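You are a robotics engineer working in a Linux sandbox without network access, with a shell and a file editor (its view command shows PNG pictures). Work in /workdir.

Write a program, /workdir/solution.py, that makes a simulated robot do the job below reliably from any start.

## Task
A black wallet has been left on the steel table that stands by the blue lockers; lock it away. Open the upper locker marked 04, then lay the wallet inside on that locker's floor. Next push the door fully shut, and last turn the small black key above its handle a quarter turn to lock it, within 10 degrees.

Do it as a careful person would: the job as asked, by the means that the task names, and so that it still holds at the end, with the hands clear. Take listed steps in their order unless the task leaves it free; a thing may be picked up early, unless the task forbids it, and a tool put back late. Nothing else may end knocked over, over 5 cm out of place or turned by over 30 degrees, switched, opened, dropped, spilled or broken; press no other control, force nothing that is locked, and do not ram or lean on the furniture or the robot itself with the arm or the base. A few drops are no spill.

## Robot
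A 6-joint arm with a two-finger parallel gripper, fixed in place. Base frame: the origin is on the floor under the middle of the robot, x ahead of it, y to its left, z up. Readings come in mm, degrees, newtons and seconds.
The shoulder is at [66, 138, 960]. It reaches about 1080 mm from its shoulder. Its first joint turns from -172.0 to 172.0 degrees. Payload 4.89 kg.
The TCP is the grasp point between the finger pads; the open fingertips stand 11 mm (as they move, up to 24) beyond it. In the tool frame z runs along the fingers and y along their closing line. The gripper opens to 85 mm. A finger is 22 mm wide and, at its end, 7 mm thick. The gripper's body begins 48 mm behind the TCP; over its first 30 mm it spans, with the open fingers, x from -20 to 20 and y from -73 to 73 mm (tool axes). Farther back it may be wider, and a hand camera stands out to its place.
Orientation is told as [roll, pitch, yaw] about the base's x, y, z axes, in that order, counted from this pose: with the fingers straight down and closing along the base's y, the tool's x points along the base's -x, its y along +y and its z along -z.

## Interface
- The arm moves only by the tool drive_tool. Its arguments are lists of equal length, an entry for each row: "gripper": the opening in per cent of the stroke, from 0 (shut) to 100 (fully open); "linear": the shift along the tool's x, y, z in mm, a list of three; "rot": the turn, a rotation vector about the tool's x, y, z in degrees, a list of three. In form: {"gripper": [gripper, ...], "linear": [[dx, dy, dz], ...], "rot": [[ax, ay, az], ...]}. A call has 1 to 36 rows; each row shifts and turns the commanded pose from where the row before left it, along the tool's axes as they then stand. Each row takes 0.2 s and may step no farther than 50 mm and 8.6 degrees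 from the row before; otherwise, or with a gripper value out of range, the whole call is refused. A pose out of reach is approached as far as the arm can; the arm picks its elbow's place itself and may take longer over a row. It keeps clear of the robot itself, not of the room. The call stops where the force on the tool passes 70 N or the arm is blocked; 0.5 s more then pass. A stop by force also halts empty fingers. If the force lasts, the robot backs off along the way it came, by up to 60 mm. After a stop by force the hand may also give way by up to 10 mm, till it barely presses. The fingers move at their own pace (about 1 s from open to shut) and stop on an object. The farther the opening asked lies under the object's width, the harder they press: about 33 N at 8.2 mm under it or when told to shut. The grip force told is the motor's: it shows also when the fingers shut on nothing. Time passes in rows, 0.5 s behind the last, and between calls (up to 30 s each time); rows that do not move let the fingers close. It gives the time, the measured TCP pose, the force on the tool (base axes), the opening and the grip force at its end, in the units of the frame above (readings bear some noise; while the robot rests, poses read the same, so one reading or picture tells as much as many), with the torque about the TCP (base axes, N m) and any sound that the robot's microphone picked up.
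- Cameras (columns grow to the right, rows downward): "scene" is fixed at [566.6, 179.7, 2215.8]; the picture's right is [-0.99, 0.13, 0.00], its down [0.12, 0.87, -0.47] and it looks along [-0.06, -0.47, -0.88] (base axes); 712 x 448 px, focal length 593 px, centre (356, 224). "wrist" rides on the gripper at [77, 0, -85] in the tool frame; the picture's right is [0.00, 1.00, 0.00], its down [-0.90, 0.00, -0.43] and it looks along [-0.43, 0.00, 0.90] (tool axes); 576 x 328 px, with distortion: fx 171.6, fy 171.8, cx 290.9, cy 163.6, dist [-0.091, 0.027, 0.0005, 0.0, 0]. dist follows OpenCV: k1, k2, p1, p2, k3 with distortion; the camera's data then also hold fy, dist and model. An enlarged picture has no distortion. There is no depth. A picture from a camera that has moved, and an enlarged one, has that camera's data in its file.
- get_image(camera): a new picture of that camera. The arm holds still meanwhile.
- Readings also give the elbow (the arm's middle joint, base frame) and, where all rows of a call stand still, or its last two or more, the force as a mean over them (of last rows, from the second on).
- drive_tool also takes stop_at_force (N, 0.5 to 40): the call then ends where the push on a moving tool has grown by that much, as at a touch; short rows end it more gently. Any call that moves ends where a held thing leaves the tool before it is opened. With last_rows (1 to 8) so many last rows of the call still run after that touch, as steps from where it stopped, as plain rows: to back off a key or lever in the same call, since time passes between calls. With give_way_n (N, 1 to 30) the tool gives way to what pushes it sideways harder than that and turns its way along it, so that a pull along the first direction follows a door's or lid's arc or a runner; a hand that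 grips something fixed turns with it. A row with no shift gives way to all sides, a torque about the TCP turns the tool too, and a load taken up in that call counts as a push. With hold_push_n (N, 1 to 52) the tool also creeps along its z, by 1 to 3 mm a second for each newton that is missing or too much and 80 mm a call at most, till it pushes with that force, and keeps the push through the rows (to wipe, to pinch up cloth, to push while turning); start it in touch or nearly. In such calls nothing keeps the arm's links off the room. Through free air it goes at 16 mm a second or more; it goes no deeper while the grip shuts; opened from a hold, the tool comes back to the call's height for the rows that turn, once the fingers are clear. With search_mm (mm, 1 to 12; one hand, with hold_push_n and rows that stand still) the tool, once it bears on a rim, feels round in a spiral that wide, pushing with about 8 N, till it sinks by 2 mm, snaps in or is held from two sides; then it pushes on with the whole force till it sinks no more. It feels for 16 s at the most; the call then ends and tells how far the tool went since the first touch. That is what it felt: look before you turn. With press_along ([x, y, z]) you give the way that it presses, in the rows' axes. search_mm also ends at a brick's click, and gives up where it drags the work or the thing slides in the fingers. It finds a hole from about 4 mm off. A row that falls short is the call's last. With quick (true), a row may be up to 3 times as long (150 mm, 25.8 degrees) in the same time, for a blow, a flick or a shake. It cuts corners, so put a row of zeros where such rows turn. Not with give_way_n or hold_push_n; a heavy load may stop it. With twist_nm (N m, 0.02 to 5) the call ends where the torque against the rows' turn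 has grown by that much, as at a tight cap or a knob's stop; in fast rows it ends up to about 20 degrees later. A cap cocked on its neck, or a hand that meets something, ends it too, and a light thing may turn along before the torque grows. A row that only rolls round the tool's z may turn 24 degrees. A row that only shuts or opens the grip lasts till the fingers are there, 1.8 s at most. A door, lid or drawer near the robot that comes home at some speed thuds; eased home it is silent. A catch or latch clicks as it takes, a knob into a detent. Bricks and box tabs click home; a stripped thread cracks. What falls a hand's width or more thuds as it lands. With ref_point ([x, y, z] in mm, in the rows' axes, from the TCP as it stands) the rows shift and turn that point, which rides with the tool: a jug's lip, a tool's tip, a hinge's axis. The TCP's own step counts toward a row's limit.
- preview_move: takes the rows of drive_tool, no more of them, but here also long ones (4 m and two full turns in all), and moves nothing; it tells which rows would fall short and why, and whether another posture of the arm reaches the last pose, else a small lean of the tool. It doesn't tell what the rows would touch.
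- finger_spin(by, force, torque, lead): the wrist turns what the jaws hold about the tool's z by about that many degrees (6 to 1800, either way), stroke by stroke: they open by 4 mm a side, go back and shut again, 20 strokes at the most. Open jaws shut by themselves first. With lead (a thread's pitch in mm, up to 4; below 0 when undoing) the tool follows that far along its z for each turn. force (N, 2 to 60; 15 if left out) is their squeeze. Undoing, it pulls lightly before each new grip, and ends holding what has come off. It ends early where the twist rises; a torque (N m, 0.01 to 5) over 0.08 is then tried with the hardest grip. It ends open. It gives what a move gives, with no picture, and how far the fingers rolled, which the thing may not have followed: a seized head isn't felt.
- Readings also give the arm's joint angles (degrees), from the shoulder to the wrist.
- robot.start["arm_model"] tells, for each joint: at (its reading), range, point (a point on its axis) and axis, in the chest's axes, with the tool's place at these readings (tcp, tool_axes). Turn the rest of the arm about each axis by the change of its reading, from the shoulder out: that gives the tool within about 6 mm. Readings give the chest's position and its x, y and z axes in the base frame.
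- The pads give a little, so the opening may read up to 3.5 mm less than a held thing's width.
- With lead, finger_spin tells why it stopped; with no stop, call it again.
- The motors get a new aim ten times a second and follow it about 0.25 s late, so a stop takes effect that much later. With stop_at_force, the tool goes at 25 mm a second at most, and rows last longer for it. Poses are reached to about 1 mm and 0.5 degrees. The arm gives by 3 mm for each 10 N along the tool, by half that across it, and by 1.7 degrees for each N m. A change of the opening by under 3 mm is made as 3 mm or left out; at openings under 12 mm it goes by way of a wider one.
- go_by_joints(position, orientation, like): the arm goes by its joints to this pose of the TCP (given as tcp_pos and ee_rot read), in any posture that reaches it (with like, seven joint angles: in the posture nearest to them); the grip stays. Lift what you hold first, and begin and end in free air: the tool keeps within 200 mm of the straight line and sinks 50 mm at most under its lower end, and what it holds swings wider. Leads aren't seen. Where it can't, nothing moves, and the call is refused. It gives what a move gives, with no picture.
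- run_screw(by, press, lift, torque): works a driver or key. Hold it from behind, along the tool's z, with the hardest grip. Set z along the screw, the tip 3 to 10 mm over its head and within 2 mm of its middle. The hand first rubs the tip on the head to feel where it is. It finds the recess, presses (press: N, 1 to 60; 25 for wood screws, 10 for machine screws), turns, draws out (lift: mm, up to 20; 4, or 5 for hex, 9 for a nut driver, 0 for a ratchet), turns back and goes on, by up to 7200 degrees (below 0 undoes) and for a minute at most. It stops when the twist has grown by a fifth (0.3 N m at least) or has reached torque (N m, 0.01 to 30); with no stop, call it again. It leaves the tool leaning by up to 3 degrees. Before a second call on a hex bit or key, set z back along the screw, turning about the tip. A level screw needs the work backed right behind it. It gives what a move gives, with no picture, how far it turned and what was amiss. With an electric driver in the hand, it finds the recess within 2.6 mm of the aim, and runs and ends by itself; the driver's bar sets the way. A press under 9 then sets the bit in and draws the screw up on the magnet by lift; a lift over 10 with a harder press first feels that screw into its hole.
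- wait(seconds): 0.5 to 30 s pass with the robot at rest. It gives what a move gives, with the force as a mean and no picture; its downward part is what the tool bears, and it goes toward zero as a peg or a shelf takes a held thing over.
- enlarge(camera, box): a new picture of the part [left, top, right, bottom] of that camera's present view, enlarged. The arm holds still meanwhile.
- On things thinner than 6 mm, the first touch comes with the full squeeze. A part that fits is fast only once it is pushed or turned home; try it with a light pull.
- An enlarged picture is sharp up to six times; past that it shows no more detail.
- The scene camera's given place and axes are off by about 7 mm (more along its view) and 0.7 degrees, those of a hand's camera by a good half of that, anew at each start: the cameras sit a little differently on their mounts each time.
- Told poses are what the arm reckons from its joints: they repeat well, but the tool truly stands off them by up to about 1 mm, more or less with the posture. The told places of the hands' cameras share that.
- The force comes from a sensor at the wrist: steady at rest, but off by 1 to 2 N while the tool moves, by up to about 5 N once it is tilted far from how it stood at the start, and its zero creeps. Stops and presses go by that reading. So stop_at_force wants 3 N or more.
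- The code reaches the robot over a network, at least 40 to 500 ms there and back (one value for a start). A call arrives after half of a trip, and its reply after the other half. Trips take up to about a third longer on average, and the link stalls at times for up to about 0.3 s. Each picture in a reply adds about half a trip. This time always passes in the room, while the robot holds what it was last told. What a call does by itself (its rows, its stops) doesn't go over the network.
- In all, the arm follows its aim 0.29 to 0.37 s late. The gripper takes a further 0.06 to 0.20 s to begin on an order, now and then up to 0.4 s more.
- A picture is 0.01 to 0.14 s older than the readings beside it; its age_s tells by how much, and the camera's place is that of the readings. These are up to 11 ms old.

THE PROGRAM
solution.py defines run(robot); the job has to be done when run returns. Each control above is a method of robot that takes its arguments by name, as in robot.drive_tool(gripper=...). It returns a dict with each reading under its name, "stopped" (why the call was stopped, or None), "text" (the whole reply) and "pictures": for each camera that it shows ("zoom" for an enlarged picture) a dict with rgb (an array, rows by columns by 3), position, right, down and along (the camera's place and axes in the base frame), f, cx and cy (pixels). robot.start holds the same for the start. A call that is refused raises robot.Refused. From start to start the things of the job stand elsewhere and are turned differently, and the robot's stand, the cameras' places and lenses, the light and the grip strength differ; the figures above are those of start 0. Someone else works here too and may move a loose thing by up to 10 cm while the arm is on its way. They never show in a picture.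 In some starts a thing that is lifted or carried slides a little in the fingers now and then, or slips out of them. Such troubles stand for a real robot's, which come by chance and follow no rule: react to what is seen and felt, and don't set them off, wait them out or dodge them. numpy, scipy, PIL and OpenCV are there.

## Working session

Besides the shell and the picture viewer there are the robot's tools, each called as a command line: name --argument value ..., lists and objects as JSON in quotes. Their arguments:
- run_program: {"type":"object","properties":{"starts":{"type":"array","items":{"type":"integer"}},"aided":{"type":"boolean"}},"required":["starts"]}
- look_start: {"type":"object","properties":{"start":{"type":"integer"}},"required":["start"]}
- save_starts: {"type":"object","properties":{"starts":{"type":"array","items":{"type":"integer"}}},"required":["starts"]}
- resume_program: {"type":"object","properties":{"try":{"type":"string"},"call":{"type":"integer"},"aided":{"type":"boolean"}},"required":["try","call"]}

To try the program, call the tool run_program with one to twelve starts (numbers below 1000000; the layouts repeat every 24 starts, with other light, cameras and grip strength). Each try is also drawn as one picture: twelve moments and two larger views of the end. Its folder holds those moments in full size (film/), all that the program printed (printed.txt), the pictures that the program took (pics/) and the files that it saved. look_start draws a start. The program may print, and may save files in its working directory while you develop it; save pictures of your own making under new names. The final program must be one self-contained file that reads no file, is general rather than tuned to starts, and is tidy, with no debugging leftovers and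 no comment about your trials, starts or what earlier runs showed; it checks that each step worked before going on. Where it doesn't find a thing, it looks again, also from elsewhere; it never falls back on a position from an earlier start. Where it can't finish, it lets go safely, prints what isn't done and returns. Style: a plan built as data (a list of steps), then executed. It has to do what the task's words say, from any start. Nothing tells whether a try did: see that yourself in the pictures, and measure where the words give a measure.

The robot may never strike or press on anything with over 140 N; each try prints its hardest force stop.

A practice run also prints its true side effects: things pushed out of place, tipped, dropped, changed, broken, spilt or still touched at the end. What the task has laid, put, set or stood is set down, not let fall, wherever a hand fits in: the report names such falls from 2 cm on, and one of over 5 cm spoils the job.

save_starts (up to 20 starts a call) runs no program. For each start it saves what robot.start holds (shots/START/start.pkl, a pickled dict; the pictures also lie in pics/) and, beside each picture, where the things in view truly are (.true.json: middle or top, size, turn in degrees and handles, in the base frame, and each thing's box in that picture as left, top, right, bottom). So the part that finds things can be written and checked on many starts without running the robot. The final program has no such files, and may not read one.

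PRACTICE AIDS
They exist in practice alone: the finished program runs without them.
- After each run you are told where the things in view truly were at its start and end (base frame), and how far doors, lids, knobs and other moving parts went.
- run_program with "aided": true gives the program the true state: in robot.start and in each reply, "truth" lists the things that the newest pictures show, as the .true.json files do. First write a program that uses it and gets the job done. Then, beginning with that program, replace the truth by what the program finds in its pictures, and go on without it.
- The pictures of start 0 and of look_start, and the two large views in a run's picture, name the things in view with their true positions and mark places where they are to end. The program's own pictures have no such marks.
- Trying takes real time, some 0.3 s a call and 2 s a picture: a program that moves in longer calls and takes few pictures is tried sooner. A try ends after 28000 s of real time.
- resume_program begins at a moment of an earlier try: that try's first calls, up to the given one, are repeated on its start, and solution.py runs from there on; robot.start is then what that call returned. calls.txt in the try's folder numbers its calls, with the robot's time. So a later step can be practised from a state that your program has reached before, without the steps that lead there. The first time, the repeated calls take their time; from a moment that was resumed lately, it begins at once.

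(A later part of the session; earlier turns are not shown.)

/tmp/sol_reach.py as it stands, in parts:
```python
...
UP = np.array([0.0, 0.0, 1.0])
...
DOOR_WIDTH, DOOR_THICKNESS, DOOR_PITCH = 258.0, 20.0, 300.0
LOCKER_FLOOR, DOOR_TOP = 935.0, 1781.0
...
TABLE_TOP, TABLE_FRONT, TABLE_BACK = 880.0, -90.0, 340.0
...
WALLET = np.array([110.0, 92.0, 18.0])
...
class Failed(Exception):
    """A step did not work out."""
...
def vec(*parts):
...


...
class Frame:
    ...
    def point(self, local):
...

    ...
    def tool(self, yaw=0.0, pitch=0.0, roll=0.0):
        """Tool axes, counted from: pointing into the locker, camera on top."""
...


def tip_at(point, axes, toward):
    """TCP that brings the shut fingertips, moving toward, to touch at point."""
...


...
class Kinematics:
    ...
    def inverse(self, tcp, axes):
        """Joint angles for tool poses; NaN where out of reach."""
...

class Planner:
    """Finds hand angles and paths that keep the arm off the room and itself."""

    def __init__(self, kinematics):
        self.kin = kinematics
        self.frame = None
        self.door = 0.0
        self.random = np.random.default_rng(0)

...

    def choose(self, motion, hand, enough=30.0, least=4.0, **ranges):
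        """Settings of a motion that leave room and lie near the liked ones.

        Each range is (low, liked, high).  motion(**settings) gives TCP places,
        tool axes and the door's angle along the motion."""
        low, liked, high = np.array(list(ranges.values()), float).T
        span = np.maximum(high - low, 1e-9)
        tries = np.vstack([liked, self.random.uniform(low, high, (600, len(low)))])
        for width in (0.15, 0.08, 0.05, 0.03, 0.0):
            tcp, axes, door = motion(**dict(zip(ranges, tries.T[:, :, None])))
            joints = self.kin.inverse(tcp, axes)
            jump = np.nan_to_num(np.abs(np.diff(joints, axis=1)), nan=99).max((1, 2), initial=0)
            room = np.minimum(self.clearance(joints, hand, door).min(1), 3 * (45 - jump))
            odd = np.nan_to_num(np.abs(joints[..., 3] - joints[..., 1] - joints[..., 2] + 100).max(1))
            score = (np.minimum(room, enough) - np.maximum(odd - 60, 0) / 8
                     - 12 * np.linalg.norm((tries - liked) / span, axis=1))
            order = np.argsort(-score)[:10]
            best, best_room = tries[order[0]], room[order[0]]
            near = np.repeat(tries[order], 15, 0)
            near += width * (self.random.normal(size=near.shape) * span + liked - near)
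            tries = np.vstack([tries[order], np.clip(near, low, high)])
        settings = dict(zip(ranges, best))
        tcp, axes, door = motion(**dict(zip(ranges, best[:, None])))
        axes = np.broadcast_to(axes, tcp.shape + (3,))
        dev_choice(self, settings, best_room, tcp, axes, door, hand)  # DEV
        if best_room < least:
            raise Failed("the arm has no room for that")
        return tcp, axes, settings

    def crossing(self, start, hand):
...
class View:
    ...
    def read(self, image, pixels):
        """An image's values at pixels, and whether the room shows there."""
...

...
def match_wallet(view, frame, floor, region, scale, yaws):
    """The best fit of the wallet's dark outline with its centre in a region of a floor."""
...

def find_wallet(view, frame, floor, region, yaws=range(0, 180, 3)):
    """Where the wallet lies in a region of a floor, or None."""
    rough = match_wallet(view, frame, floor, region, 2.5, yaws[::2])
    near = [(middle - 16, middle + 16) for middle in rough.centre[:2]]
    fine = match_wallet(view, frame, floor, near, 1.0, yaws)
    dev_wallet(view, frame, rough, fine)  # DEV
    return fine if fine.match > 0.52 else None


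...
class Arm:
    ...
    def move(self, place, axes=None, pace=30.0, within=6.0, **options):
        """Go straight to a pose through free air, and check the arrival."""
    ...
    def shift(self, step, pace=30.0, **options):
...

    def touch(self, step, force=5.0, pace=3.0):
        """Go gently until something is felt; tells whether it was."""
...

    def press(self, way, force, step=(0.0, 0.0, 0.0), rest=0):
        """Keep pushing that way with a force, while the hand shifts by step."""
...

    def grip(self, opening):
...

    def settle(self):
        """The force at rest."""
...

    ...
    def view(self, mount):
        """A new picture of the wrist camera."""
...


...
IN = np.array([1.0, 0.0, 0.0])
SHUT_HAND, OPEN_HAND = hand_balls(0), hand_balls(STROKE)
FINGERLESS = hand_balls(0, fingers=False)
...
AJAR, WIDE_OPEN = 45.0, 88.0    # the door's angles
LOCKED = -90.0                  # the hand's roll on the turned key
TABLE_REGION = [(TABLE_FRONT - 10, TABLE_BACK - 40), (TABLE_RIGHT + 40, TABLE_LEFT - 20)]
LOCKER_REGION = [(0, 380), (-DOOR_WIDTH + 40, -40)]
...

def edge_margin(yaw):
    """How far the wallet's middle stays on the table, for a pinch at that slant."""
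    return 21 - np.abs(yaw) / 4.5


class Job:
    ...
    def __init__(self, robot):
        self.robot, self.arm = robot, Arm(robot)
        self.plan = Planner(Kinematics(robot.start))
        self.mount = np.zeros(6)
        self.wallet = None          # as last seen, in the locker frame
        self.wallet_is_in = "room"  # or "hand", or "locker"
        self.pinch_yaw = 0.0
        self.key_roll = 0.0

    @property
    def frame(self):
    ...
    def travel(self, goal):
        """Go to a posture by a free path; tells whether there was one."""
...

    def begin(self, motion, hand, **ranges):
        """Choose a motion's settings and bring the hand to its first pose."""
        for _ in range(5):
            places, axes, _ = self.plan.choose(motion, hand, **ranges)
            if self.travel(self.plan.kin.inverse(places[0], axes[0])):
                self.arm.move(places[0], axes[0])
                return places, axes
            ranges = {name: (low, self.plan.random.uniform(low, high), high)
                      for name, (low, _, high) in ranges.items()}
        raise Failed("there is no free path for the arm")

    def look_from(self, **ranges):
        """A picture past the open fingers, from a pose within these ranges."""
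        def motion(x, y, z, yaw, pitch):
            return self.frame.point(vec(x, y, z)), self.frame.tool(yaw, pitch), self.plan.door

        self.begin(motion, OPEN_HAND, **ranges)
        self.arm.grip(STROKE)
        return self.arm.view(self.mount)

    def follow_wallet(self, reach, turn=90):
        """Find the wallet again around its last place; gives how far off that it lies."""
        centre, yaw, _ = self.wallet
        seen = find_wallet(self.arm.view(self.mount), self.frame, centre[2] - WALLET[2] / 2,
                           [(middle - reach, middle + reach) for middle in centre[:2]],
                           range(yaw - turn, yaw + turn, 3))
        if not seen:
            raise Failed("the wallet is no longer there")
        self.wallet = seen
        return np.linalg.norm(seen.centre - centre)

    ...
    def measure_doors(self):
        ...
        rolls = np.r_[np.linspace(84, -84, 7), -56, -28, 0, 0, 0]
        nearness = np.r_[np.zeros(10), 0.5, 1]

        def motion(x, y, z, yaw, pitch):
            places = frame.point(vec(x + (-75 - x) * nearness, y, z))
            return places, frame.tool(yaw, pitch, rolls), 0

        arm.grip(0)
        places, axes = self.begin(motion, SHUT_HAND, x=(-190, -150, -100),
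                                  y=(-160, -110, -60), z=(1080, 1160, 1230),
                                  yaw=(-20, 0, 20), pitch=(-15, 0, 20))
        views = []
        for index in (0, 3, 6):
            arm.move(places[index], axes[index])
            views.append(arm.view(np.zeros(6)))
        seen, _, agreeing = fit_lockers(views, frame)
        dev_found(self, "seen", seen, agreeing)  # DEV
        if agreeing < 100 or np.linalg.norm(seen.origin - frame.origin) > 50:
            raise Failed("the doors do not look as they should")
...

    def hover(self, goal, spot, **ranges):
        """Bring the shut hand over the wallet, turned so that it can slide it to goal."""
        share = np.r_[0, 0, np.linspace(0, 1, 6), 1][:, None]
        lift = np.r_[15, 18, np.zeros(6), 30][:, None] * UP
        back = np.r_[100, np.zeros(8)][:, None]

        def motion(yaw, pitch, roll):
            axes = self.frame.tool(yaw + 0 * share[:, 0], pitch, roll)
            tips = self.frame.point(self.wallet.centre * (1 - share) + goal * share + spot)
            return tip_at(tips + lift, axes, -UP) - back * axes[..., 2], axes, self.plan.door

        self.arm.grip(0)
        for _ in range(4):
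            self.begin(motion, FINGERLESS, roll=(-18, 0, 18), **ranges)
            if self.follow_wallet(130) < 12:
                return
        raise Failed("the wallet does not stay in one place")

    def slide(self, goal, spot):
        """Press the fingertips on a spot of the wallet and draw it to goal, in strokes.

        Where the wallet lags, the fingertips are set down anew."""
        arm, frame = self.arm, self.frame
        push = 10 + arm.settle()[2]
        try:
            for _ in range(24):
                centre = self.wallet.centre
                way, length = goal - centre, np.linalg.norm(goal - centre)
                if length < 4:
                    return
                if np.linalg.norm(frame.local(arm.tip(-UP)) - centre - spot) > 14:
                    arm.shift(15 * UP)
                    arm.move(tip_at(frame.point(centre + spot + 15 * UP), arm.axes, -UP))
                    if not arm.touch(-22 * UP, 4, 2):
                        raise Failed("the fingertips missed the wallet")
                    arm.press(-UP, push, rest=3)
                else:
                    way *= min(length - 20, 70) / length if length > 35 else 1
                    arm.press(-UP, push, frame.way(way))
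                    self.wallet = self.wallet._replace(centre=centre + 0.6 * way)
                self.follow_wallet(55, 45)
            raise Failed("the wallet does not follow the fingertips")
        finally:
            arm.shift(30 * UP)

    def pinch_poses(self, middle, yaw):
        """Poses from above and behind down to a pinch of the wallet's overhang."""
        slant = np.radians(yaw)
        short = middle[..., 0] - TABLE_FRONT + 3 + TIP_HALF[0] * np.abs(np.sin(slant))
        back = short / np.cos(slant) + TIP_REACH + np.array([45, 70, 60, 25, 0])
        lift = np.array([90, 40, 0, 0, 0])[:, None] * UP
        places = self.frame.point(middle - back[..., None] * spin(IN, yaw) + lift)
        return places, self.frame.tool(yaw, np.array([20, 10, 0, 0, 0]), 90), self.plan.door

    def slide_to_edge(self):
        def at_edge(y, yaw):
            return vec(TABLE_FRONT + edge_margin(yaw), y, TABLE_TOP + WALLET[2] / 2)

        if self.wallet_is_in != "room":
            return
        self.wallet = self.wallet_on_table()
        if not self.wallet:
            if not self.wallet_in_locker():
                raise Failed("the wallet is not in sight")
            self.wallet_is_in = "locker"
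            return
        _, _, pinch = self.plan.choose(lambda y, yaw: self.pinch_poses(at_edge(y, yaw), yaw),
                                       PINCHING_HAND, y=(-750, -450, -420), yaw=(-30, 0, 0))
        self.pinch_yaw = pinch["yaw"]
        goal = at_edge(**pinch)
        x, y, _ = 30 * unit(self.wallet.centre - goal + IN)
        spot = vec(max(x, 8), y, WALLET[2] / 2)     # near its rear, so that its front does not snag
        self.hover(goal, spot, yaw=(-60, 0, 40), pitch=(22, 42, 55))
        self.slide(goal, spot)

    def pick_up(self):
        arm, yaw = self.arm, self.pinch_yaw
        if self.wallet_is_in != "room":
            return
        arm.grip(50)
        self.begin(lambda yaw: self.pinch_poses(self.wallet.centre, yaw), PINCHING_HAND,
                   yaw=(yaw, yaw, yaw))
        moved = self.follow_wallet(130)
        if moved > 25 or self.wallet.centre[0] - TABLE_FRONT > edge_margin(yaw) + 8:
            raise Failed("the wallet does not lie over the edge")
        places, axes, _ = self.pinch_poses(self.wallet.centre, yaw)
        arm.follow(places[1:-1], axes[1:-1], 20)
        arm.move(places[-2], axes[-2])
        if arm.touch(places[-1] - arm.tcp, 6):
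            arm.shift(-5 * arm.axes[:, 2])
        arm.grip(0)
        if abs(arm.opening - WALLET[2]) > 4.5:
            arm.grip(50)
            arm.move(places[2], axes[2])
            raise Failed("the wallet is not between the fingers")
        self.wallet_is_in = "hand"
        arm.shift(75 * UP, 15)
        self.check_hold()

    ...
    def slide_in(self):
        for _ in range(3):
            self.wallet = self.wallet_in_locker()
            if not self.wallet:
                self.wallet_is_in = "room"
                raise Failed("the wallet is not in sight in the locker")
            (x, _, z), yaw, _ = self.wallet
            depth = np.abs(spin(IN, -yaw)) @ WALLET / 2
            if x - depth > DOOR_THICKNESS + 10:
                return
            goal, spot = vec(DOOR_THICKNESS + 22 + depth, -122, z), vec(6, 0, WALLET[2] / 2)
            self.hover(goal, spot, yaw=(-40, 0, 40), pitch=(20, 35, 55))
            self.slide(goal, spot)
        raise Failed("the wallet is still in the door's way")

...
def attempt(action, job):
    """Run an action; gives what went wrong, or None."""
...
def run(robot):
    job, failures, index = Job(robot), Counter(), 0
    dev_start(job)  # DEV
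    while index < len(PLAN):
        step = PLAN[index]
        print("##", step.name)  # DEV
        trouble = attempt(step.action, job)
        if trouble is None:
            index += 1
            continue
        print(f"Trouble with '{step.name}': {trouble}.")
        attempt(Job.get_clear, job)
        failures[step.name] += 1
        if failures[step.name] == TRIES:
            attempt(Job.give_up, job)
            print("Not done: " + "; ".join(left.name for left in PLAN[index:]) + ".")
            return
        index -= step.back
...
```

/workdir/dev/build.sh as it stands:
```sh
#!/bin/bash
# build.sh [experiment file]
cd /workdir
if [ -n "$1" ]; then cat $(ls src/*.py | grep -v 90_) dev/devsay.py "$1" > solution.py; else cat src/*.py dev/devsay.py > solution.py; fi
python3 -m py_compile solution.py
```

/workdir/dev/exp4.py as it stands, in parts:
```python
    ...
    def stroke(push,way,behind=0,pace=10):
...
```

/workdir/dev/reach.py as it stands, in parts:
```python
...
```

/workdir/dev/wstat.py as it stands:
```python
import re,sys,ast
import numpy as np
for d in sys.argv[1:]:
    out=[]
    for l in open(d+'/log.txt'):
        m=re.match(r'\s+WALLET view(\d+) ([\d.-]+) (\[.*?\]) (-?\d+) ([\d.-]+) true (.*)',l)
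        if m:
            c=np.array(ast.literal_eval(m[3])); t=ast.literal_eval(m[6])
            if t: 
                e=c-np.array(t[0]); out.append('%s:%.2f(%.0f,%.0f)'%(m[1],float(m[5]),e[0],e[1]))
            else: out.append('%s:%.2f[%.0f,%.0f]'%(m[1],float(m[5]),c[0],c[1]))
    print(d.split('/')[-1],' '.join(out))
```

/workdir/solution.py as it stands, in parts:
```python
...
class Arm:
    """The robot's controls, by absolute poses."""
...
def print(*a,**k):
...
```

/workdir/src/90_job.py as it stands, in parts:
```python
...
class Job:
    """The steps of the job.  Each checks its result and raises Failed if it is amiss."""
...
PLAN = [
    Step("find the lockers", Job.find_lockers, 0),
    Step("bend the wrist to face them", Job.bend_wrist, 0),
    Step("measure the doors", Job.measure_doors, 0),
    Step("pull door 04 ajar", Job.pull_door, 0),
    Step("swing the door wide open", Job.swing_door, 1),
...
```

```bash
cd /workdir; python3 dev/wstat.py runs/019_start{122,126,132,139,121,130,124} | cut -c1-330; cat /tmp/reach.txt; cat > /tmp/t.py <<'EOF'
import pickle,cv2,numpy as np
ims=[]
for s,n in ((122,9),(126,9),(132,9),(139,9),(130,9),(124,9)):
    d=pickle.load(open(f'/workdir/runs/019_start{s}/view{n:02d}.pkl','rb')); im=np.ascontiguousarray(np.asarray(d['pic']['rgb'])[40:300,80:500,::-1]); cv2.putText(im,str(s),(4,14),0,.5,(0,255,255),1); ims.append(im)
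cv2.imwrite('/tmp/o.png',np.vstack([np.hstack(ims[:3]),np.hstack(ims[3:])]))
EOF
python3 /tmp/t.py
```

```text
019_start122 7:0.71[220,-578] 8:0.75[218,-578] 9:0.37[220,-576] 10:0.73[220,-578] 11:0.74[218,-582] 12:0.39[221,-576] 13:0.74[218,-578] 14:0.76[220,-576] 15:0.35[220,-576] 16:0.73[218,-578] 17:0.74[218,-576] 18:0.35[220,-576]
019_start126 7:0.80[177,-524] 8:0.71[179,-522] 9:0.42[178,-525] 10:0.80[177,-524] 11:0.73[178,-522] 12:0.45[178,-524] 13:0.80[177,-524] 14:0.70[179,-522] 15:0.43[178,-524] 16:0.80[176,-524] 17:0.71[177,-522] 18:0.44[178,-524]
019_start132 7:0.70[95,-625] 8:0.74[95,-625] 9:0.41[96,-623] 10:0.71[94,-626] 11:0.75[94,-625] 12:0.41[98,-628] 13:0.70[94,-625] 14:0.74[94,-625] 15:0.41[98,-627] 16:0.70[95,-626] 17:0.74[94,-626] 18:0.41[98,-628]
019_start139 7:0.76[142,-732] 8:0.77[142,-726] 9:0.48[166,-735] 10:0.76[142,-732] 11:0.77[142,-726] 12:0.49[165,-734] 13:0.76[142,-734] 14:0.78[142,-726] 15:0.48[165,-730] 16:0.76[142,-732] 17:0.77[142,-727] 18:0.48[165,-728]
019_start121 7:0.77[171,-656] 8:0.74[173,-656] 9:0.67[171,-657] 10:0.62[108,-681] 11:0.65[43,-706] 12:0.66[-23,-730] 13:0.70[-56,-743] 14:0.69[-76,-750] 15:0.80[-74,-750] 19:0.79[26,-136] 20:0.82[24,-138] 21:0.73[28,-136] 22:0.71[93,-125] 23:0.73[113,-123] 24:0.81[112,-124]
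019_start130 7:0.75[72,-666] 8:0.68[76,-667] 9:0.58[72,-666] 10:0.58[37,-608] 11:0.63[6,-544] 12:0.65[-30,-488] 13:0.66[-61,-437] 14:0.67[-73,-419] 15:0.77[-73,-418] 19:0.73[16,-136] 20:0.72[18,-136] 21:0.64[19,-140] 22:0.60[83,-125] 23:0.63[112,-122] 24:0.76[116,-120]
019_start124 7:0.75[125,-573] 8:0.71[125,-574] 9:0.54[127,-576] 10:0.53[73,-534] 11:0.56[18,-491] 12:0.56[-36,-449] 13:0.55[-57,-432] 14:0.56[-72,-420] 15:0.77[-72,-419] 19:0.74[20,-134] 20:0.76[20,-134] 21:0.64[24,-136] 22:0.61[89,-125] 23:0.62[110,-122] 24:0.76[106,-120]
0 [  84. -746.]   31   30   30   33   30   32   30   30
1 [ 171. -656.]    7   28   28   28   28   28   28   28
2 [ 220. -579.]   15   30   30   30   30   29   22   18
3 [  49. -686.]   30   30   30   30   30   30   30   30
4 [ 124. -573.]   30   30   30   30   30   30   30   30
5 [   6. -603.]   30   30   30   30   30   30   30   30
6 [ 175. -525.]   30   30   30   30   30   30   30   30
7 [ 158. -594.] -500   30   30   30   30   30 -500 -500
8 [ 188. -576.]   28   30   30   30   30   30   27   22
9 [ 135. -641.]   22   30   31   30   30   30   30   16
10 [  73. -664.]   23   30   30   30   30   30   30   30
11 [  24. -745.]   30   30   31   30   30   30   30   30
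12 [  95. -626.]   30   30   30   30   30   30   30   30
13 [ 131. -523.]   30   30   30   30   30   30   30   30
14 [   6. -619.]   30   30   30   30   30   30   30   30
15 [  39. -612.]   30   30   30   30   30   30   30   30
16 [   8. -562.]   30   30   30   30   30   30   30   30
17 [ 148. -562.]   30   30   30   30   30   30   20   30
18 [  40. -725.]   30   30   30   30   30   30   30   30
19 [ 142. -730.] -500   29   30   30   30   30   30 -500
20 [ 214. -595.]   24   30   30   30   30   30   28   20
21 [ 125. -663.]   20   30   30   30   30   30   30   30
22 [  91. -709.]   30   30   30   30   30   30   30   30
23 [  37. -571.]   30   30   30   30   30   30   30   30
```

View /tmp/o.png

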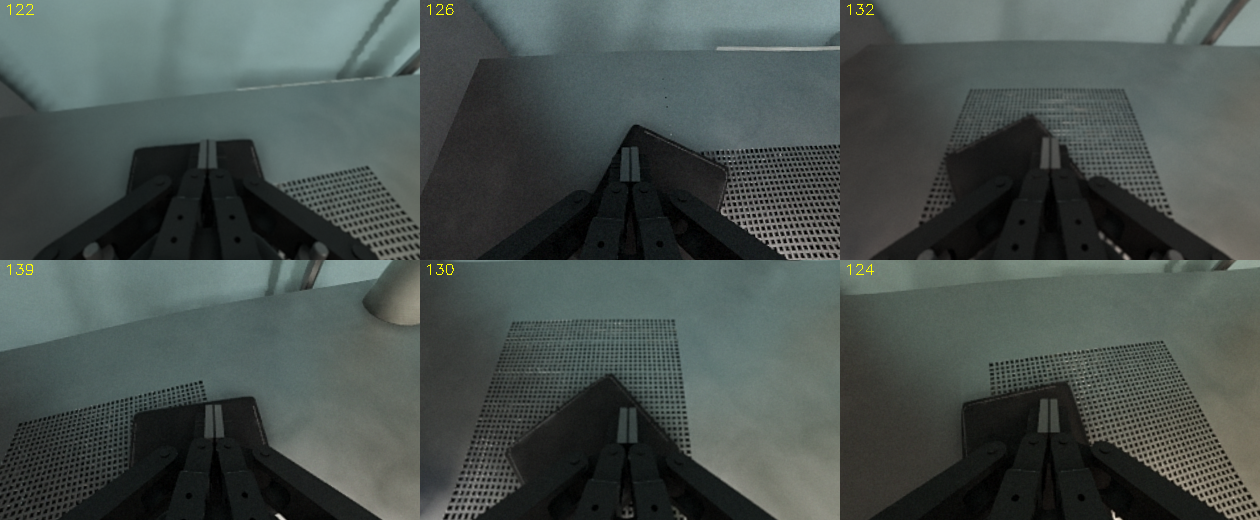

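```bash
cd /workdir; python3 - <<'EOF'
p='src/90_job.py'; s=open(p).read()
def rep(a,b,n=1):
    global s
    assert s.count(a)==n,(a,s.count(a)); s=s.replace(a,b)
a=s.index('    def hover(self'); b=s.index('    def pinch_poses')
s=s[:a]+'''    def hover(self, goal, edge, **ranges):
        """Bring the shut hand over the wallet, set for one stroke toward goal.

        Gives the spot to press, from the wallet's middle.  It keeps inside the edge of
        what bears the wallet, and lies to the rear, so that the front does not snag."""
        centre = self.wallet.centre
        way = stroke(centre, goal)
        share = np.r_[0, 0, np.linspace(0, 1, 4), 1][:, None]
        lift = np.r_[15, 18, np.zeros(4), 30][:, None] * UP
        back = np.r_[100, np.zeros(6)][:, None]

        def spot(rear):
            x, y, _ = way / (np.linalg.norm(way) + 1)
            inside = edge + 26 - centre[0] - min(way[0], 0)
            return vec(np.maximum(-rear * x, inside), -rear * y, WALLET[2] / 2)

        def motion(rear, yaw, pitch, roll):
            axes = self.frame.tool(yaw + 0 * share[:, 0], pitch, roll)
            tips = self.frame.point(centre + spot(rear) + way * share + lift)
            return tip_at(tips, axes, -UP) - back * axes[..., 2], axes, self.plan.door

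        rear = 30 if np.linalg.norm(way) > 50 else 0
        self.arm.grip(0)
        chosen = self.begin(motion, FINGERLESS, rear=(-35, rear, rear), roll=(-18, 0, 18), **ranges)
        return spot(chosen.settings["rear"])

    def slide(self, goal, within, edge, **ranges):
        """Draw the wallet to goal under the fingertips, with a look after each stroke."""
        arm, frame = self.arm, self.frame
        for _ in range(14):
            spot = self.hover(goal, edge, **ranges)
            moved, centre = self.follow_wallet(STROKE_LENGTH + 15), self.wallet.centre
            if np.linalg.norm(goal - centre) < within:
                return
            if moved > 10:
                continue
            arm.move(tip_at(frame.point(centre + spot + 15 * UP), arm.axes, -UP))
            push = 10 + arm.settle()[2]
            if arm.touch(-22 * UP, 4, 2):
                arm.press(-UP, push, rest=3)
                arm.press(-UP, push, frame.way(stroke(centre, goal)))
                self.wallet = self.wallet._replace(centre=centre + stroke(centre, goal))
            arm.shift(30 * UP)
        raise Failed("the wallet does not follow the fingertips")

'''+s[b:]
a=s.index('        _, _, pinch = self.plan.choose('); b=s.index('    def pick_up')
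s=s[:a]+'''        pinch = self.plan.choose(lambda y, yaw: self.pinch_poses(at_edge(y, yaw), yaw),
                                 PINCHING_HAND, y=(-750, -450, -420), yaw=(-30, 0, 0)).settings
        self.pinch_yaw = pinch["yaw"]
        for short, within in ((30, 18), (0, 4)):
            self.slide(at_edge(**pinch) + short * IN, within, TABLE_FRONT,
                       yaw=(-60, 0, 40), pitch=(22, 42, 55))

'''+s[b:]
rep('''            goal, spot = vec(DOOR_THICKNESS + 22 + depth, -122, z), vec(6, 0, WALLET[2] / 2)
            self.hover(goal, spot, yaw=(-40, 0, 40), pitch=(20, 35, 55))
            self.slide(goal, spot)
''','''            self.slide(vec(DOOR_THICKNESS + 22 + depth, -122, z), 8, 0,
                       yaw=(-40, 0, 40), pitch=(20, 35, 55))
''')
a=s.index('    def begin(self'); b=s.index('    def look_from')
s=s[:a]+'''    def begin(self, motion, hand, **ranges):
        """Choose a motion's settings and bring the hand to its first pose."""
        for variety in (self.variety, 1, 1, 1, 1):
            chosen = self.plan.choose(motion, hand, variety, **ranges)
            if self.travel(self.plan.kin.inverse(chosen.places[0], chosen.axes[0])):
                self.arm.move(chosen.places[0], chosen.axes[0])
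                return chosen
        raise Failed("there is no free path for the arm")

'''+s[b:]
s=s.replace("places, axes = self.begin(motion, SHUT_HAND, x=(-190, -150, -100),\n                                  y=(-160, -110, -60), z=(1080, 1160, 1230),\n                                  yaw=(-20, 0, 20), pitch=(-15, 0, 20))",
"places, axes, _ = self.begin(motion, SHUT_HAND, x=(-190, -150, -100),\n                                  y=(-160, -110, -60), z=(1080, 1160, 1230),\n                                  yaw=(-20, 0, 20), pitch=(-15, 0, 20))")
s=s.replace("places, axes = self.begin(","places, axes, _ = self.begin(")
s=s.replace("\n"+" "*34+"y=(-160","\n"+" "*37+"y=(-160")
import re
s=re.sub(r"\n {34}(?=[a-z_]+=\()","\n"+" "*37,s)
rep('''    def follow_wallet(self, reach, turn=90):''','''    def follow_wallet(self, reach):''')
rep('''        centre, yaw, _ = self.wallet
        seen = find_wallet(self.arm.view(self.mount), self.frame, centre[2] - WALLET[2] / 2,
                           [(middle - reach, middle + reach) for middle in centre[:2]],
                           range(yaw - turn, yaw + turn, 3))
''','''        centre = self.wallet.centre
        floor, region = (TABLE_TOP, TABLE_REGION) if centre[2] < LOCKER_FLOOR else (LOCKER_FLOOR, LOCKER_REGION)
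        near = [np.clip([middle - reach, middle + reach], *span) for middle, span in zip(centre, region)]
        seen = find_wallet(self.arm.view(self.mount), self.frame, floor, near)
''')
rep('''def edge_margin(yaw):''','''def stroke(centre, goal):
    """The way toward goal that one stroke draws the wallet."""
    return (goal - centre) * STROKE_LENGTH / max(np.linalg.norm(goal - centre), STROKE_LENGTH)


def edge_margin(yaw):''')
rep("LOCKED = -90.0  ","STROKE_LENGTH = 130.0\nLOCKED = -90.0  ")
rep("        self.key_roll = 0.0\n","        self.key_roll = 0.0\n        self.variety = 0.0          # how far the hand's poses stray from the liked ones\n")
rep('''        trouble = attempt(step.action, job)
''','''        job.variety = 0.4 if failures[step.name] else 0.0
        trouble = attempt(step.action, job)
''')
s=s.replace("STROKE_LENGTH","LONGEST_STROKE")
s=re.sub(r"\bSTROKE\b","FULL_OPENING",s)
open(p,'w').write(s)
for p in ('src/10_head.py','src/25_sight.py','src/30_arm.py'):
    s=open(p).read(); s=re.sub(r"\bSTROKE\b","FULL_OPENING",s); open(p,'w').write(s)
p='src/20_plan.py'; s=open(p).read()
rep("def choose(self, motion, hand, enough=30.0, least=4.0, **ranges):","def choose(self, motion, hand, variety=0.0, enough=30.0, least=4.0, **ranges):")
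rep('''        Each range is (low, liked, high).  motion(**settings) gives TCP places,
        tool axes and the door's angle along the motion."""
        low, liked, high = np.array(list(ranges.values()), float).T
''','''        Each range is (low, liked, high); variety, up to 1, moves the liked values at random.
        motion(**settings) gives TCP places, tool axes and the door's angle along the motion."""
        low, liked, high = np.array(list(ranges.values()), float).T
        liked = liked + variety * (self.random.uniform(low, high) - liked)
''')
rep("        return tcp, axes, settings\n","        return Choice(tcp, axes, settings)\n")
rep('''class Planner:''','''Choice = namedtuple("Choice", "places axes settings")


class Planner:''')
open(p,'w').write(s)
p='src/25_sight.py'; s=open(p).read()
rep('''def find_wallet(view, frame, floor, region, yaws=range(0, 180, 3)):
    """Where the wallet lies in a region of a floor, or None."""
    rough = match_wallet(view, frame, floor, region, 2.5, yaws[::2])''','''def find_wallet(view, frame, floor, region):
    """Where the wallet lies in a region of a floor, or None."""
    rough = match_wallet(view, frame, floor, region, 2.5, range(0, 180, 6))''')
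rep("near, 1.0, yaws)","near, 1.0, range(0, 180, 3))")
open(p,'w').write(s)
EOF
bash dev/build.sh; cp solution.py /tmp/sol_reach.py; (timeout 560 python3 dev/reach.py 1 2 7 19 9 20 > /tmp/a.txt 2>&1 &  timeout 560 python3 dev/dry.py q 3 1 6 2 7 19 5 > /tmp/b.txt 2>&1; wait); cat /tmp/a.txt /tmp/b.txt | cut -c1-150
```

```text
1 [ 171. -656.]   28   28   28   28   28   28   28   28
2 [ 220. -579.]   30   30   30   30   30   30   22   25
7 [ 158. -594.]   30   30   30   30   30   30   24   14
19 [ 142. -730.]   16   30   30   30   30   30   30   30
9 [ 135. -641.]   30   30   30   30   30   30   30   25
20 [ 214. -595.]   29   30   30   30   30   30   19   12
===== 1 29s 791 rows [ 229. -621.] []
===== 6 40s 774 rows [ 242. -475.] []
===== 2 16s 695 rows [ 182. -612.] []
===== 7 17s 687 rows [ 120. -648.] []
===== 19 19s 712 rows [ 119. -751.] []
===== 5 19s 648 rows [ -30. -587.] []
```

run_program --starts '[146,150,156,163,145,151,164,148]'

```text
start 146: the program ran to its end; ended at 369 s after 181 calls; force stops 0; side effects: none; picture: runs/020_start146/film.png
truly, at the start (base frame, mm): top right locker door middle [688.0, 339.0, 1357.0], turned to 0.0 degrees (shut 0.0, open 105.0); wallet middle [900.0, -111.0, 889.0], turned 87.0 degrees; top right locker key middle [684.0, 242.0, 1437.0], turned to 0.0 degrees (shut 90.0, open 0.0)
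truly, at the end (base frame, mm): top right locker door middle [688.0, 339.0, 1357.0], turned to 0.0 degrees (shut 0.0, open 105.0); top right locker key middle [684.0, 236.0, 1442.0], turned to 90.0 degrees (shut 90.0, open 0.0); top left locker key middle [684.0, 542.0, 1437.0], turned to 0.0 degrees (shut 90.0, open 0.0); top left locker door middle [688.0, 639.0, 1357.0], turned to 0.0 degrees (shut 0.0, open 105.0)
truly, parts that move: top right locker door turns from 0 (shut) to 105 (open) degrees: 0 at the start, 0 to 86.6 on the way, 0 at the end; top right locker key turns from 90 (shut) to 0 (open) degrees: 0 at the start, 0 to 90 on the way, 90 at the end; top left locker key turns from 90 (shut) to 0 (open) degrees: 0 at the start, 0 to 0 on the way, 0 at the end; top left locker door turns from 0 (shut) to 105 (open) degrees: 0 at the start, 0 to 0 on the way, 0 at the end; spotting table spray button slides from 0 (shut) to 4 (open) mm: -0 at the start, -0 to -0 on the way, -0 at the end; bottom right locker key turns from 90 (shut) to 0 (open) degrees: 0 at the start, 0 to 0 on the way, 0 at the end; bottom left locker key turns from 90 (shut) to 0 (open) degrees: 0 at the start, 0 to 0 on the way, 0 at the end
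Done: the wallet is locked in locker 04.

start 150: the program ran to its end; ended at 345 s after 153 calls; force stops 0; side effects: none; picture: runs/020_start150/film.png
truly, at the start (base frame, mm): top right locker door middle [588.0, 39.0, 1357.0], turned to 0.0 degrees (shut 0.0, open 105.0); wallet middle [755.0, -357.0, 889.0], turned 150.0 degrees; top right locker key middle [584.0, -58.0, 1437.0], turned to 0.0 degrees (shut 90.0, open 0.0); top left locker door middle [588.0, 339.0, 1357.0], turned to 0.0 degrees (shut 0.0, open 105.0)
truly, at the end (base frame, mm): top right locker door middle [588.0, 39.0, 1357.0], turned to 0.0 degrees (shut 0.0, open 105.0); top right locker key middle [584.0, -64.0, 1442.0], turned to 90.0 degrees (shut 90.0, open 0.0); top left locker key middle [584.0, 242.0, 1437.0], turned to 0.0 degrees (shut 90.0, open 0.0); top left locker door middle [588.0, 339.0, 1357.0], turned to 0.0 degrees (shut 0.0, open 105.0)
truly, parts that move: top right locker door turns from 0 (shut) to 105 (open) degrees: 0 at the start, 0 to 86.1 on the way, 0 at the end; top right locker key turns from 90 (shut) to 0 (open) degrees: 0 at the start, 0 to 90 on the way, 90 at the end; top left locker door turns from 0 (shut) to 105 (open) degrees: 0 at the start, 0 to 0 on the way, 0 at the end; top left locker key turns from 90 (shut) to 0 (open) degrees: 0 at the start, 0 to 0 on the way, 0 at the end; spotting table spray button slides from 0 (shut) to 4 (open) mm: -0 at the start, -0 to -0 on the way, -0 at the end; bottom right locker key turns from 90 (shut) to 0 (open) degrees: 0 at the start, 0 to 0 on the way, 0 at the end; bottom left locker key turns from 90 (shut) to 0 (open) degrees: 0 at the start, 0 to 0 on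 the way, 0 at the end
Done: the wallet is locked in locker 04.

start 156: the program ran to its end; ended at 357 s after 165 calls; force stops 0; side effects: none; picture: runs/020_start156/film.png
truly, at the start (base frame, mm): top right locker door middle [688.0, 239.0, 1357.0], turned to 0.0 degrees (shut 0.0, open 105.0); wallet middle [775.0, -258.0, 889.0], turned -147.0 degrees; top right locker key middle [684.0, 142.0, 1437.0], turned to 0.0 degrees (shut 90.0, open 0.0); top left locker key middle [684.0, 442.0, 1437.0], turned to 0.0 degrees (shut 90.0, open 0.0)
truly, at the end (base frame, mm): top right locker door middle [688.0, 239.0, 1357.0], turned to 0.0 degrees (shut 0.0, open 105.0); top right locker key middle [684.0, 136.0, 1442.0], turned to 90.0 degrees (shut 90.0, open 0.0); top left locker key middle [684.0, 442.0, 1437.0], turned to 0.0 degrees (shut 90.0, open 0.0); top left locker door middle [688.0, 539.0, 1357.0], turned to 0.0 degrees (shut 0.0, open 105.0)
truly, parts that move: top right locker door turns from 0 (shut) to 105 (open) degrees: 0 at the start, 0 to 86.9 on the way, 0 at the end; top right locker key turns from 90 (shut) to 0 (open) degrees: 0 at the start, 0 to 90 on the way, 90 at the end; top left locker key turns from 90 (shut) to 0 (open) degrees: 0 at the start, 0 to 0 on the way, 0 at the end; top left locker door turns from 0 (shut) to 105 (open) degrees: 0 at the start, 0 to 0 on the way, 0 at the end; spotting table spray button slides from 0 (shut) to 4 (open) mm: -0 at the start, -0 to -0 on the way, -0 at the end; bottom right locker key turns from 90 (shut) to 0 (open) degrees: 0 at the start, 0 to 0 on the way, 0 at the end; bottom left locker key turns from 90 (shut) to 0 (open) degrees: 0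 at the start, 0 to 0 on the way, 0 at the end
Done: the wallet is locked in locker 04.

start 163: the program ran to its end; ended at 309 s after 162 calls; force stops 0; side effects: none; picture: runs/020_start163/film.png
truly, at the start (base frame, mm): top right locker door middle [620.0, -352.0, 1357.0], turned to 0.0 degrees (shut 0.0, open 105.0); wallet middle [290.0, -873.0, 889.0], turned 39.0 degrees; top right locker key middle [549.0, -419.0, 1437.0], turned to 0.0 degrees (shut 90.0, open 0.0); top left locker door middle [832.0, -140.0, 1357.0], turned to 0.0 degrees (shut 0.0, open 105.0); top left locker key middle [761.0, -206.0, 1437.0], turned to 0.0 degrees (shut 90.0, open 0.0)
truly, at the end (base frame, mm): top right locker door middle [620.0, -352.0, 1357.0], turned to 0.0 degrees (shut 0.0, open 105.0); top right locker key middle [545.0, -423.0, 1442.0], turned to 90.0 degrees (shut 90.0, open 0.0); top left locker key middle [761.0, -206.0, 1437.0], turned to 0.0 degrees (shut 90.0, open 0.0); top left locker door middle [832.0, -140.0, 1357.0], turned to 0.0 degrees (shut 0.0, open 105.0)
truly, parts that move: top right locker door turns from 0 (shut) to 105 (open) degrees: 0 at the start, 0 to 86.9 on the way, 0 at the end; top right locker key turns from 90 (shut) to 0 (open) degrees: 0 at the start, 0 to 90 on the way, 90 at the end; top left locker door turns from 0 (shut) to 105 (open) degrees: 0 at the start, 0 to 0 on the way, 0 at the end; top left locker key turns from 90 (shut) to 0 (open) degrees: 0 at the start, 0 to 0 on the way, 0 at the end; spotting table spray button slides from 0 (shut) to 4 (open) mm: -0 at the start, -0 to -0 on the way, -0 at the end; bottom right locker key turns from 90 (shut) to 0 (open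) degrees: 0 at the start, 0 to 0 on the way, 0 at the end; bottom left locker key turns from 90 (shut) to 0 (open) degrees: 0 at the start, 0 to 0 on the way, 0 at the end
Done: the wallet is locked in locker 04.

start 145: the program ran to its end; ended at 323 s after 161 calls; force stops 0; side effects: none; picture: runs/020_start145/film.png
truly, at the start (base frame, mm): top right locker door middle [588.0, 139.0, 1357.0], turned to 0.0 degrees (shut 0.0, open 105.0); wallet middle [751.0, -388.0, 889.0], turned 12.0 degrees; top right locker key middle [584.0, 42.0, 1437.0], turned to 0.0 degrees (shut 90.0, open 0.0); top left locker door middle [588.0, 439.0, 1357.0], turned to 0.0 degrees (shut 0.0, open 105.0)
truly, at the end (base frame, mm): top right locker door middle [588.0, 139.0, 1357.0], turned to 0.0 degrees (shut 0.0, open 105.0); top right locker key middle [584.0, 36.0, 1442.0], turned to 90.0 degrees (shut 90.0, open 0.0); top left locker key middle [584.0, 342.0, 1437.0], turned to 0.0 degrees (shut 90.0, open 0.0); top left locker door middle [588.0, 439.0, 1357.0], turned to 0.0 degrees (shut 0.0, open 105.0)
truly, parts that move: top right locker door turns from 0 (shut) to 105 (open) degrees: 0 at the start, 0 to 86.3 on the way, 0 at the end; top right locker key turns from 90 (shut) to 0 (open) degrees: 0 at the start, 0 to 90 on the way, 90 at the end; top left locker door turns from 0 (shut) to 105 (open) degrees: 0 at the start, 0 to 0 on the way, 0 at the end; top left locker key turns from 90 (shut) to 0 (open) degrees: 0 at the start, 0 to 0 on the way, 0 at the end; spotting table spray button slides from 0 (shut) to 4 (open) mm: -0 at the start, -0 to -0 on the way, -0 at the end; bottom right locker key turns from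 90 (shut) to 0 (open) degrees: 0 at the start, 0 to 0 on the way, 0 at the end; bottom left locker key turns from 90 (shut) to 0 (open) degrees: 0 at the start, 0 to 0 on the way, 0 at the end
Done: the wallet is locked in locker 04.

start 151: the program ran to its end; ended at 289 s after 150 calls; force stops 0; side effects: none; picture: runs/020_start151/film.png
truly, at the start (base frame, mm): top right locker door middle [688.0, -61.0, 1357.0], turned to 0.0 degrees (shut 0.0, open 105.0); wallet middle [838.0, -526.0, 889.0], turned -89.0 degrees; top right locker key middle [684.0, -158.0, 1437.0], turned to 0.0 degrees (shut 90.0, open 0.0); top left locker key middle [684.0, 142.0, 1437.0], turned to 0.0 degrees (shut 90.0, open 0.0); top left locker door middle [688.0, 239.0, 1357.0], turned to 0.0 degrees (shut 0.0, open 105.0)
truly, at the end (base frame, mm): top right locker door middle [688.0, -61.0, 1357.0], turned to 0.0 degrees (shut 0.0, open 105.0); top right locker key middle [684.0, -164.0, 1442.0], turned to 90.0 degrees (shut 90.0, open 0.0); top left locker key middle [684.0, 142.0, 1437.0], turned to 0.0 degrees (shut 90.0, open 0.0); top left locker door middle [688.0, 239.0, 1357.0], turned to 0.0 degrees (shut 0.0, open 105.0)
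truly, parts that move: top right locker door turns from 0 (shut) to 105 (open) degrees: 0 at the start, 0 to 87 on the way, 0 at the end; top right locker key turns from 90 (shut) to 0 (open) degrees: 0 at the start, 0 to 90 on the way, 90 at the end; top left locker key turns from 90 (shut) to 0 (open) degrees: 0 at the start, 0 to 0 on the way, 0 at the end; top left locker door turns from 0 (shut) to 105 (open) degrees: 0 at the start, 0 to 0 on the way, 0 at the end; spotting table spray button slides from 0 (shut) to 4 (open) mm: -0 at the start, -0 to -0 on the way, -0 at the end; bottom right locker key turns from 90 (shut) to 0 (open) degrees: 0 at the start, 0 to 0 on the way, 0 at the end; bottom left locker key turns from 90 (shut) to 0 (open) degrees: 0 at the start, 0 to 0 on the way, 0 at the end
Done: the wallet is locked in locker 04.

start 164: the program ran to its end; ended at 336 s after 172 calls; force stops 0; side effects: none; picture: runs/020_start164/film.png
truly, at the start (base frame, mm): top right locker door middle [726.0, -176.0, 1357.0], turned to 0.0 degrees (shut 0.0, open 105.0); wallet middle [542.0, -651.0, 889.0], turned 20.0 degrees; top right locker key middle [655.0, -242.0, 1437.0], turned to 0.0 degrees (shut 90.0, open 0.0)
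truly, at the end (base frame, mm): top right locker door middle [726.0, -176.0, 1357.0], turned to 0.0 degrees (shut 0.0, open 105.0); top right locker key middle [651.0, -246.0, 1442.0], turned to 90.0 degrees (shut 90.0, open 0.0); top left locker key middle [867.0, -30.0, 1437.0], turned to 0.0 degrees (shut 90.0, open 0.0); top left locker door middle [939.0, 37.0, 1357.0], turned to 0.0 degrees (shut 0.0, open 105.0)
truly, parts that move: top right locker door turns from 0 (shut) to 105 (open) degrees: 0 at the start, 0 to 86.8 on the way, 0 at the end; top right locker key turns from 90 (shut) to 0 (open) degrees: 0 at the start, 0 to 90 on the way, 90 at the end; top left locker key turns from 90 (shut) to 0 (open) degrees: 0 at the start, 0 to 0 on the way, 0 at the end; top left locker door turns from 0 (shut) to 105 (open) degrees: 0 at the start, 0 to 0 on the way, 0 at the end; spotting table spray button slides from 0 (shut) to 4 (open) mm: -0 at the start, -0 to -0 on the way, -0 at the end; bottom right locker key turns from 90 (shut) to 0 (open) degrees: 0 at the start, 0 to 0 on the way, 0 at the end; bottom left locker key turns from 90 (shut) to 0 (open) degrees: 0 at the start, 0 to 0 on the way, 0 at the end
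Done: the wallet is locked in locker 04.

start 148: the program ran to its end; ended at 294 s after 155 calls; force stops 0; side effects: none; picture: runs/020_start148/film.png
truly, at the start (base frame, mm): top right locker door middle [656.0, -317.0, 1357.0], turned to 0.0 degrees (shut 0.0, open 105.0); wallet middle [423.0, -714.0, 889.0], turned -42.0 degrees; top right locker key middle [584.0, -383.0, 1437.0], turned to 0.0 degrees (shut 90.0, open 0.0); top left locker door middle [868.0, -105.0, 1357.0], turned to 0.0 degrees (shut 0.0, open 105.0); top left locker key middle [796.0, -171.0, 1437.0], turned to 0.0 degrees (shut 90.0, open 0.0)
truly, at the end (base frame, mm): top right locker door middle [656.0, -317.0, 1357.0], turned to 0.0 degrees (shut 0.0, open 105.0); top right locker key middle [580.0, -387.0, 1442.0], turned to 90.0 degrees (shut 90.0, open 0.0); top left locker key middle [796.0, -171.0, 1437.0], turned to 0.0 degrees (shut 90.0, open 0.0); top left locker door middle [868.0, -105.0, 1357.0], turned to 0.0 degrees (shut 0.0, open 105.0)
truly, parts that move: top right locker door turns from 0 (shut) to 105 (open) degrees: 0 at the start, 0 to 86.6 on the way, 0 at the end; top right locker key turns from 90 (shut) to 0 (open) degrees: 0 at the start, 0 to 90 on the way, 90 at the end; top left locker door turns from 0 (shut) to 105 (open) degrees: 0 at the start, 0 to 0 on the way, 0 at the end; top left locker key turns from 90 (shut) to 0 (open) degrees: 0 at the start, 0 to 0 on the way, 0 at the end; spotting table spray button slides from 0 (shut) to 4 (open) mm: -0 at the start, -0 to -0 on the way, -0 at the end; bottom right locker key turns from 90 (shut) to 0 (open) degrees: 0 at the start, 0 to 0 on the way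, 0 at the end; bottom left locker key turns from 90 (shut) to 0 (open) degrees: 0 at the start, 0 to 0 on the way, 0 at the end
Done: the wallet is locked in locker 04.
```

```bash
cd /workdir; python3 dev/wstat.py runs/020_* | sed -E 's/ [0-9]+:/ /g' | cut -c4-400; for d in runs/020_*; do grep -E "route" $d/log.txt | awk '{r=$5; e=($7<$8)?$7:$8; if (r<12) printf "%s(%s,%s) ",r,$7,$8} END {print ""}'; done; sed -n '/## slide the wallet over/,/## pick up/p' runs/020_start146/log.txt | grep -E "choose" | cut -c1-70
```

```text
_start145 0.77[171,-656] 0.74[170,-656] 0.72[57,-707] 0.71[-44,-750] 0.72[-46,-746] 0.74[-72,-749] 0.76[-76,-749] 0.77[-74,-749] 0.77[26,-140] 0.77[25,-140] 0.76[112,-122] 0.80[114,-122]
_start146 0.75[220,-579] 0.77[220,-577] 0.74[110,-511] 0.73[2,-447] 0.76[-40,-426] 0.75[-39,-420] 0.72[-72,-426] 0.72[-70,-416] 0.73[-72,-420] 0.79[-70,-420] 0.77[21,-135] 0.76[21,-138] 0.64[92,-117] 0.75[92,-118]
_start148 0.72[124,-575] 0.68[122,-574] 0.73[43,-492] 0.73[44,-491] 0.70[-42,-422] 0.69[-42,-422] 0.69[-75,-422] 0.73[-70,-422] 0.73[23,-135] 0.77[22,-136] 0.75[112,-123] 0.75[112,-122]
_start150 0.80[176,-524] 0.76[176,-526] 0.75[69,-591] 0.77[-41,-660] 0.77[-38,-662] 0.73[-74,-664] 0.81[-72,-661] 0.74[24,-152] 0.75[24,-154] 0.67[100,-120] 0.78[101,-124]
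_start151 0.74[158,-594] 0.72[154,-594] 0.69[54,-520] 0.70[-43,-469] 0.71[-43,-468] 0.70[-70,-461] 0.78[-68,-460] 0.74[22,-134] 0.70[20,-134] 0.64[102,-122] 0.71[104,-122]
_start156 0.71[96,-625] 0.75[95,-624] 0.73[32,-541] 0.74[34,-539] 0.76[-38,-435] 0.75[-38,-435] 0.70[-68,-420] 0.70[-74,-420] 0.78[-74,-421] 0.73[19,-134] 0.78[19,-136] 0.72[114,-121] 0.76[114,-122]
_start163 0.76[141,-731] 0.77[141,-730] 0.70[72,-624] 0.73[0,-524] 0.72[-42,-455] 0.74[-42,-454] 0.70[-72,-452] 0.79[-71,-451] 0.77[22,-131] 0.75[22,-131] 0.69[101,-123] 0.71[102,-124]
_start164 0.72[215,-594] 0.76[212,-596] 0.72[107,-523] 0.72[4,-451] 0.74[-39,-418] 0.73[-40,-420] 0.70[-69,-416] 0.69[-71,-419] 0.80[-71,-420] 0.76[22,-137] 0.77[22,-137] 0.74[100,-124] 0.74[100,-123]
11(11,60) 


4(4,60) 

10(11,45) 


   choose x=-80 y=-560 z=1060 yaw=-10 pitch=45 room 61 self q [-31.0, 
   choose y=-420 yaw=-9 room 30 joint q [-10.0, -10.0, 135.0, 15.0, -9
   choose rear=17 roll=1 yaw=-9 pitch=29 room 30 nozzle ball-10 at2 q 
   choose rear=30 roll=0 yaw=0 pitch=42 room 60 table ball4 at5 q [-23
   choose rear=0 roll=0 yaw=0 pitch=42 room 60 table ball4 at3 q [-19.
   choose rear=0 roll=0 yaw=0 pitch=42 room 61 table ball4 at2 q [-17.
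   choose rear=0 roll=0 yaw=0 pitch=42 room 60 table ball4 at2 q [-17.
   choose rear=0 roll=0 yaw=0 pitch=42 room 65 table ball5 at2 q [-18.
   choose rear=0 roll=0 yaw=0 pitch=42 room 65 table ball5 at2 q [-18.
   choose rear=0 roll=0 yaw=0 pitch=42 room 65 table ball5 at2 q [-18.
```

```bash
cd /workdir; python3 - <<'EOF'
p='src/90_job.py'; s=open(p).read()
a="            if np.linalg.norm(goal - centre) < within:\n"
assert a in s
s=s.replace(a,"            if np.linalg.norm((goal - centre) * [1, 0.5, 0]) < within:\n")
open(p,'w').write(s)
EOF
cat > dev/faults.py <<'EOF'

FAULT=Counter()
def once(name,n=0):
    FAULT[name]+=1
    if FAULT[name]==n+1: print('Trouble injected:',name); return True
_run=run
def run(robot):
    FAULT.clear(); return _run(robot)
_wot=Job.wallet_on_table
def wot(self):
    w=_wot(self)
    return w._replace(centre=w.centre+[-60,75,0]) if w and once('belief') else w
Job.wallet_on_table=wot
_follow=Arm.follow
def follow(self,places,axes,pace=40.0,rest=0,**o):
    if pace==7 and once('handle lost'):
        _follow(self,places[:6],axes[:6],pace,1); self.grip(45); self.shift(-45*self.axes[:,2]); self.grip(0)
        return _follow(self,places[6:]-40*axes[6:,:,2],axes[6:],pace,1)
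    if 'twist_nm' in o and once('key half'): return _follow(self,places[:10],axes[:10],pace,rest,**o)
    return _follow(self,places,axes,pace,rest,**o)
Arm.follow=follow
_pp=Job.pick_up
def pp(self):
    if self.wallet_is_in=='room' and once('edge belief'): self.wallet=self.wallet._replace(centre=self.wallet.centre+[0,-50,0])
    _pp(self)
PLAN[6]=PLAN[6]._replace(action=pp)
_ch=Job.check_hold
def ch(self):
    if once('drop over table'): self.arm.grip(45); self.arm.settle(); self.arm.grip(0)
    _ch(self)
Job.check_hold=ch
_ll=Job.lower_and_let_go
def ll(self,floor):
    if once('drop in locker'): self.arm.grip(60); self.arm.shift(-45*self.arm.axes[:,2]); self.arm.grip(0)
    _ll(self,floor)
Job.lower_and_let_go=ll
EOF
bash dev/build.sh; cat dev/faults.py >> solution.py
```

```text
(no output)
```

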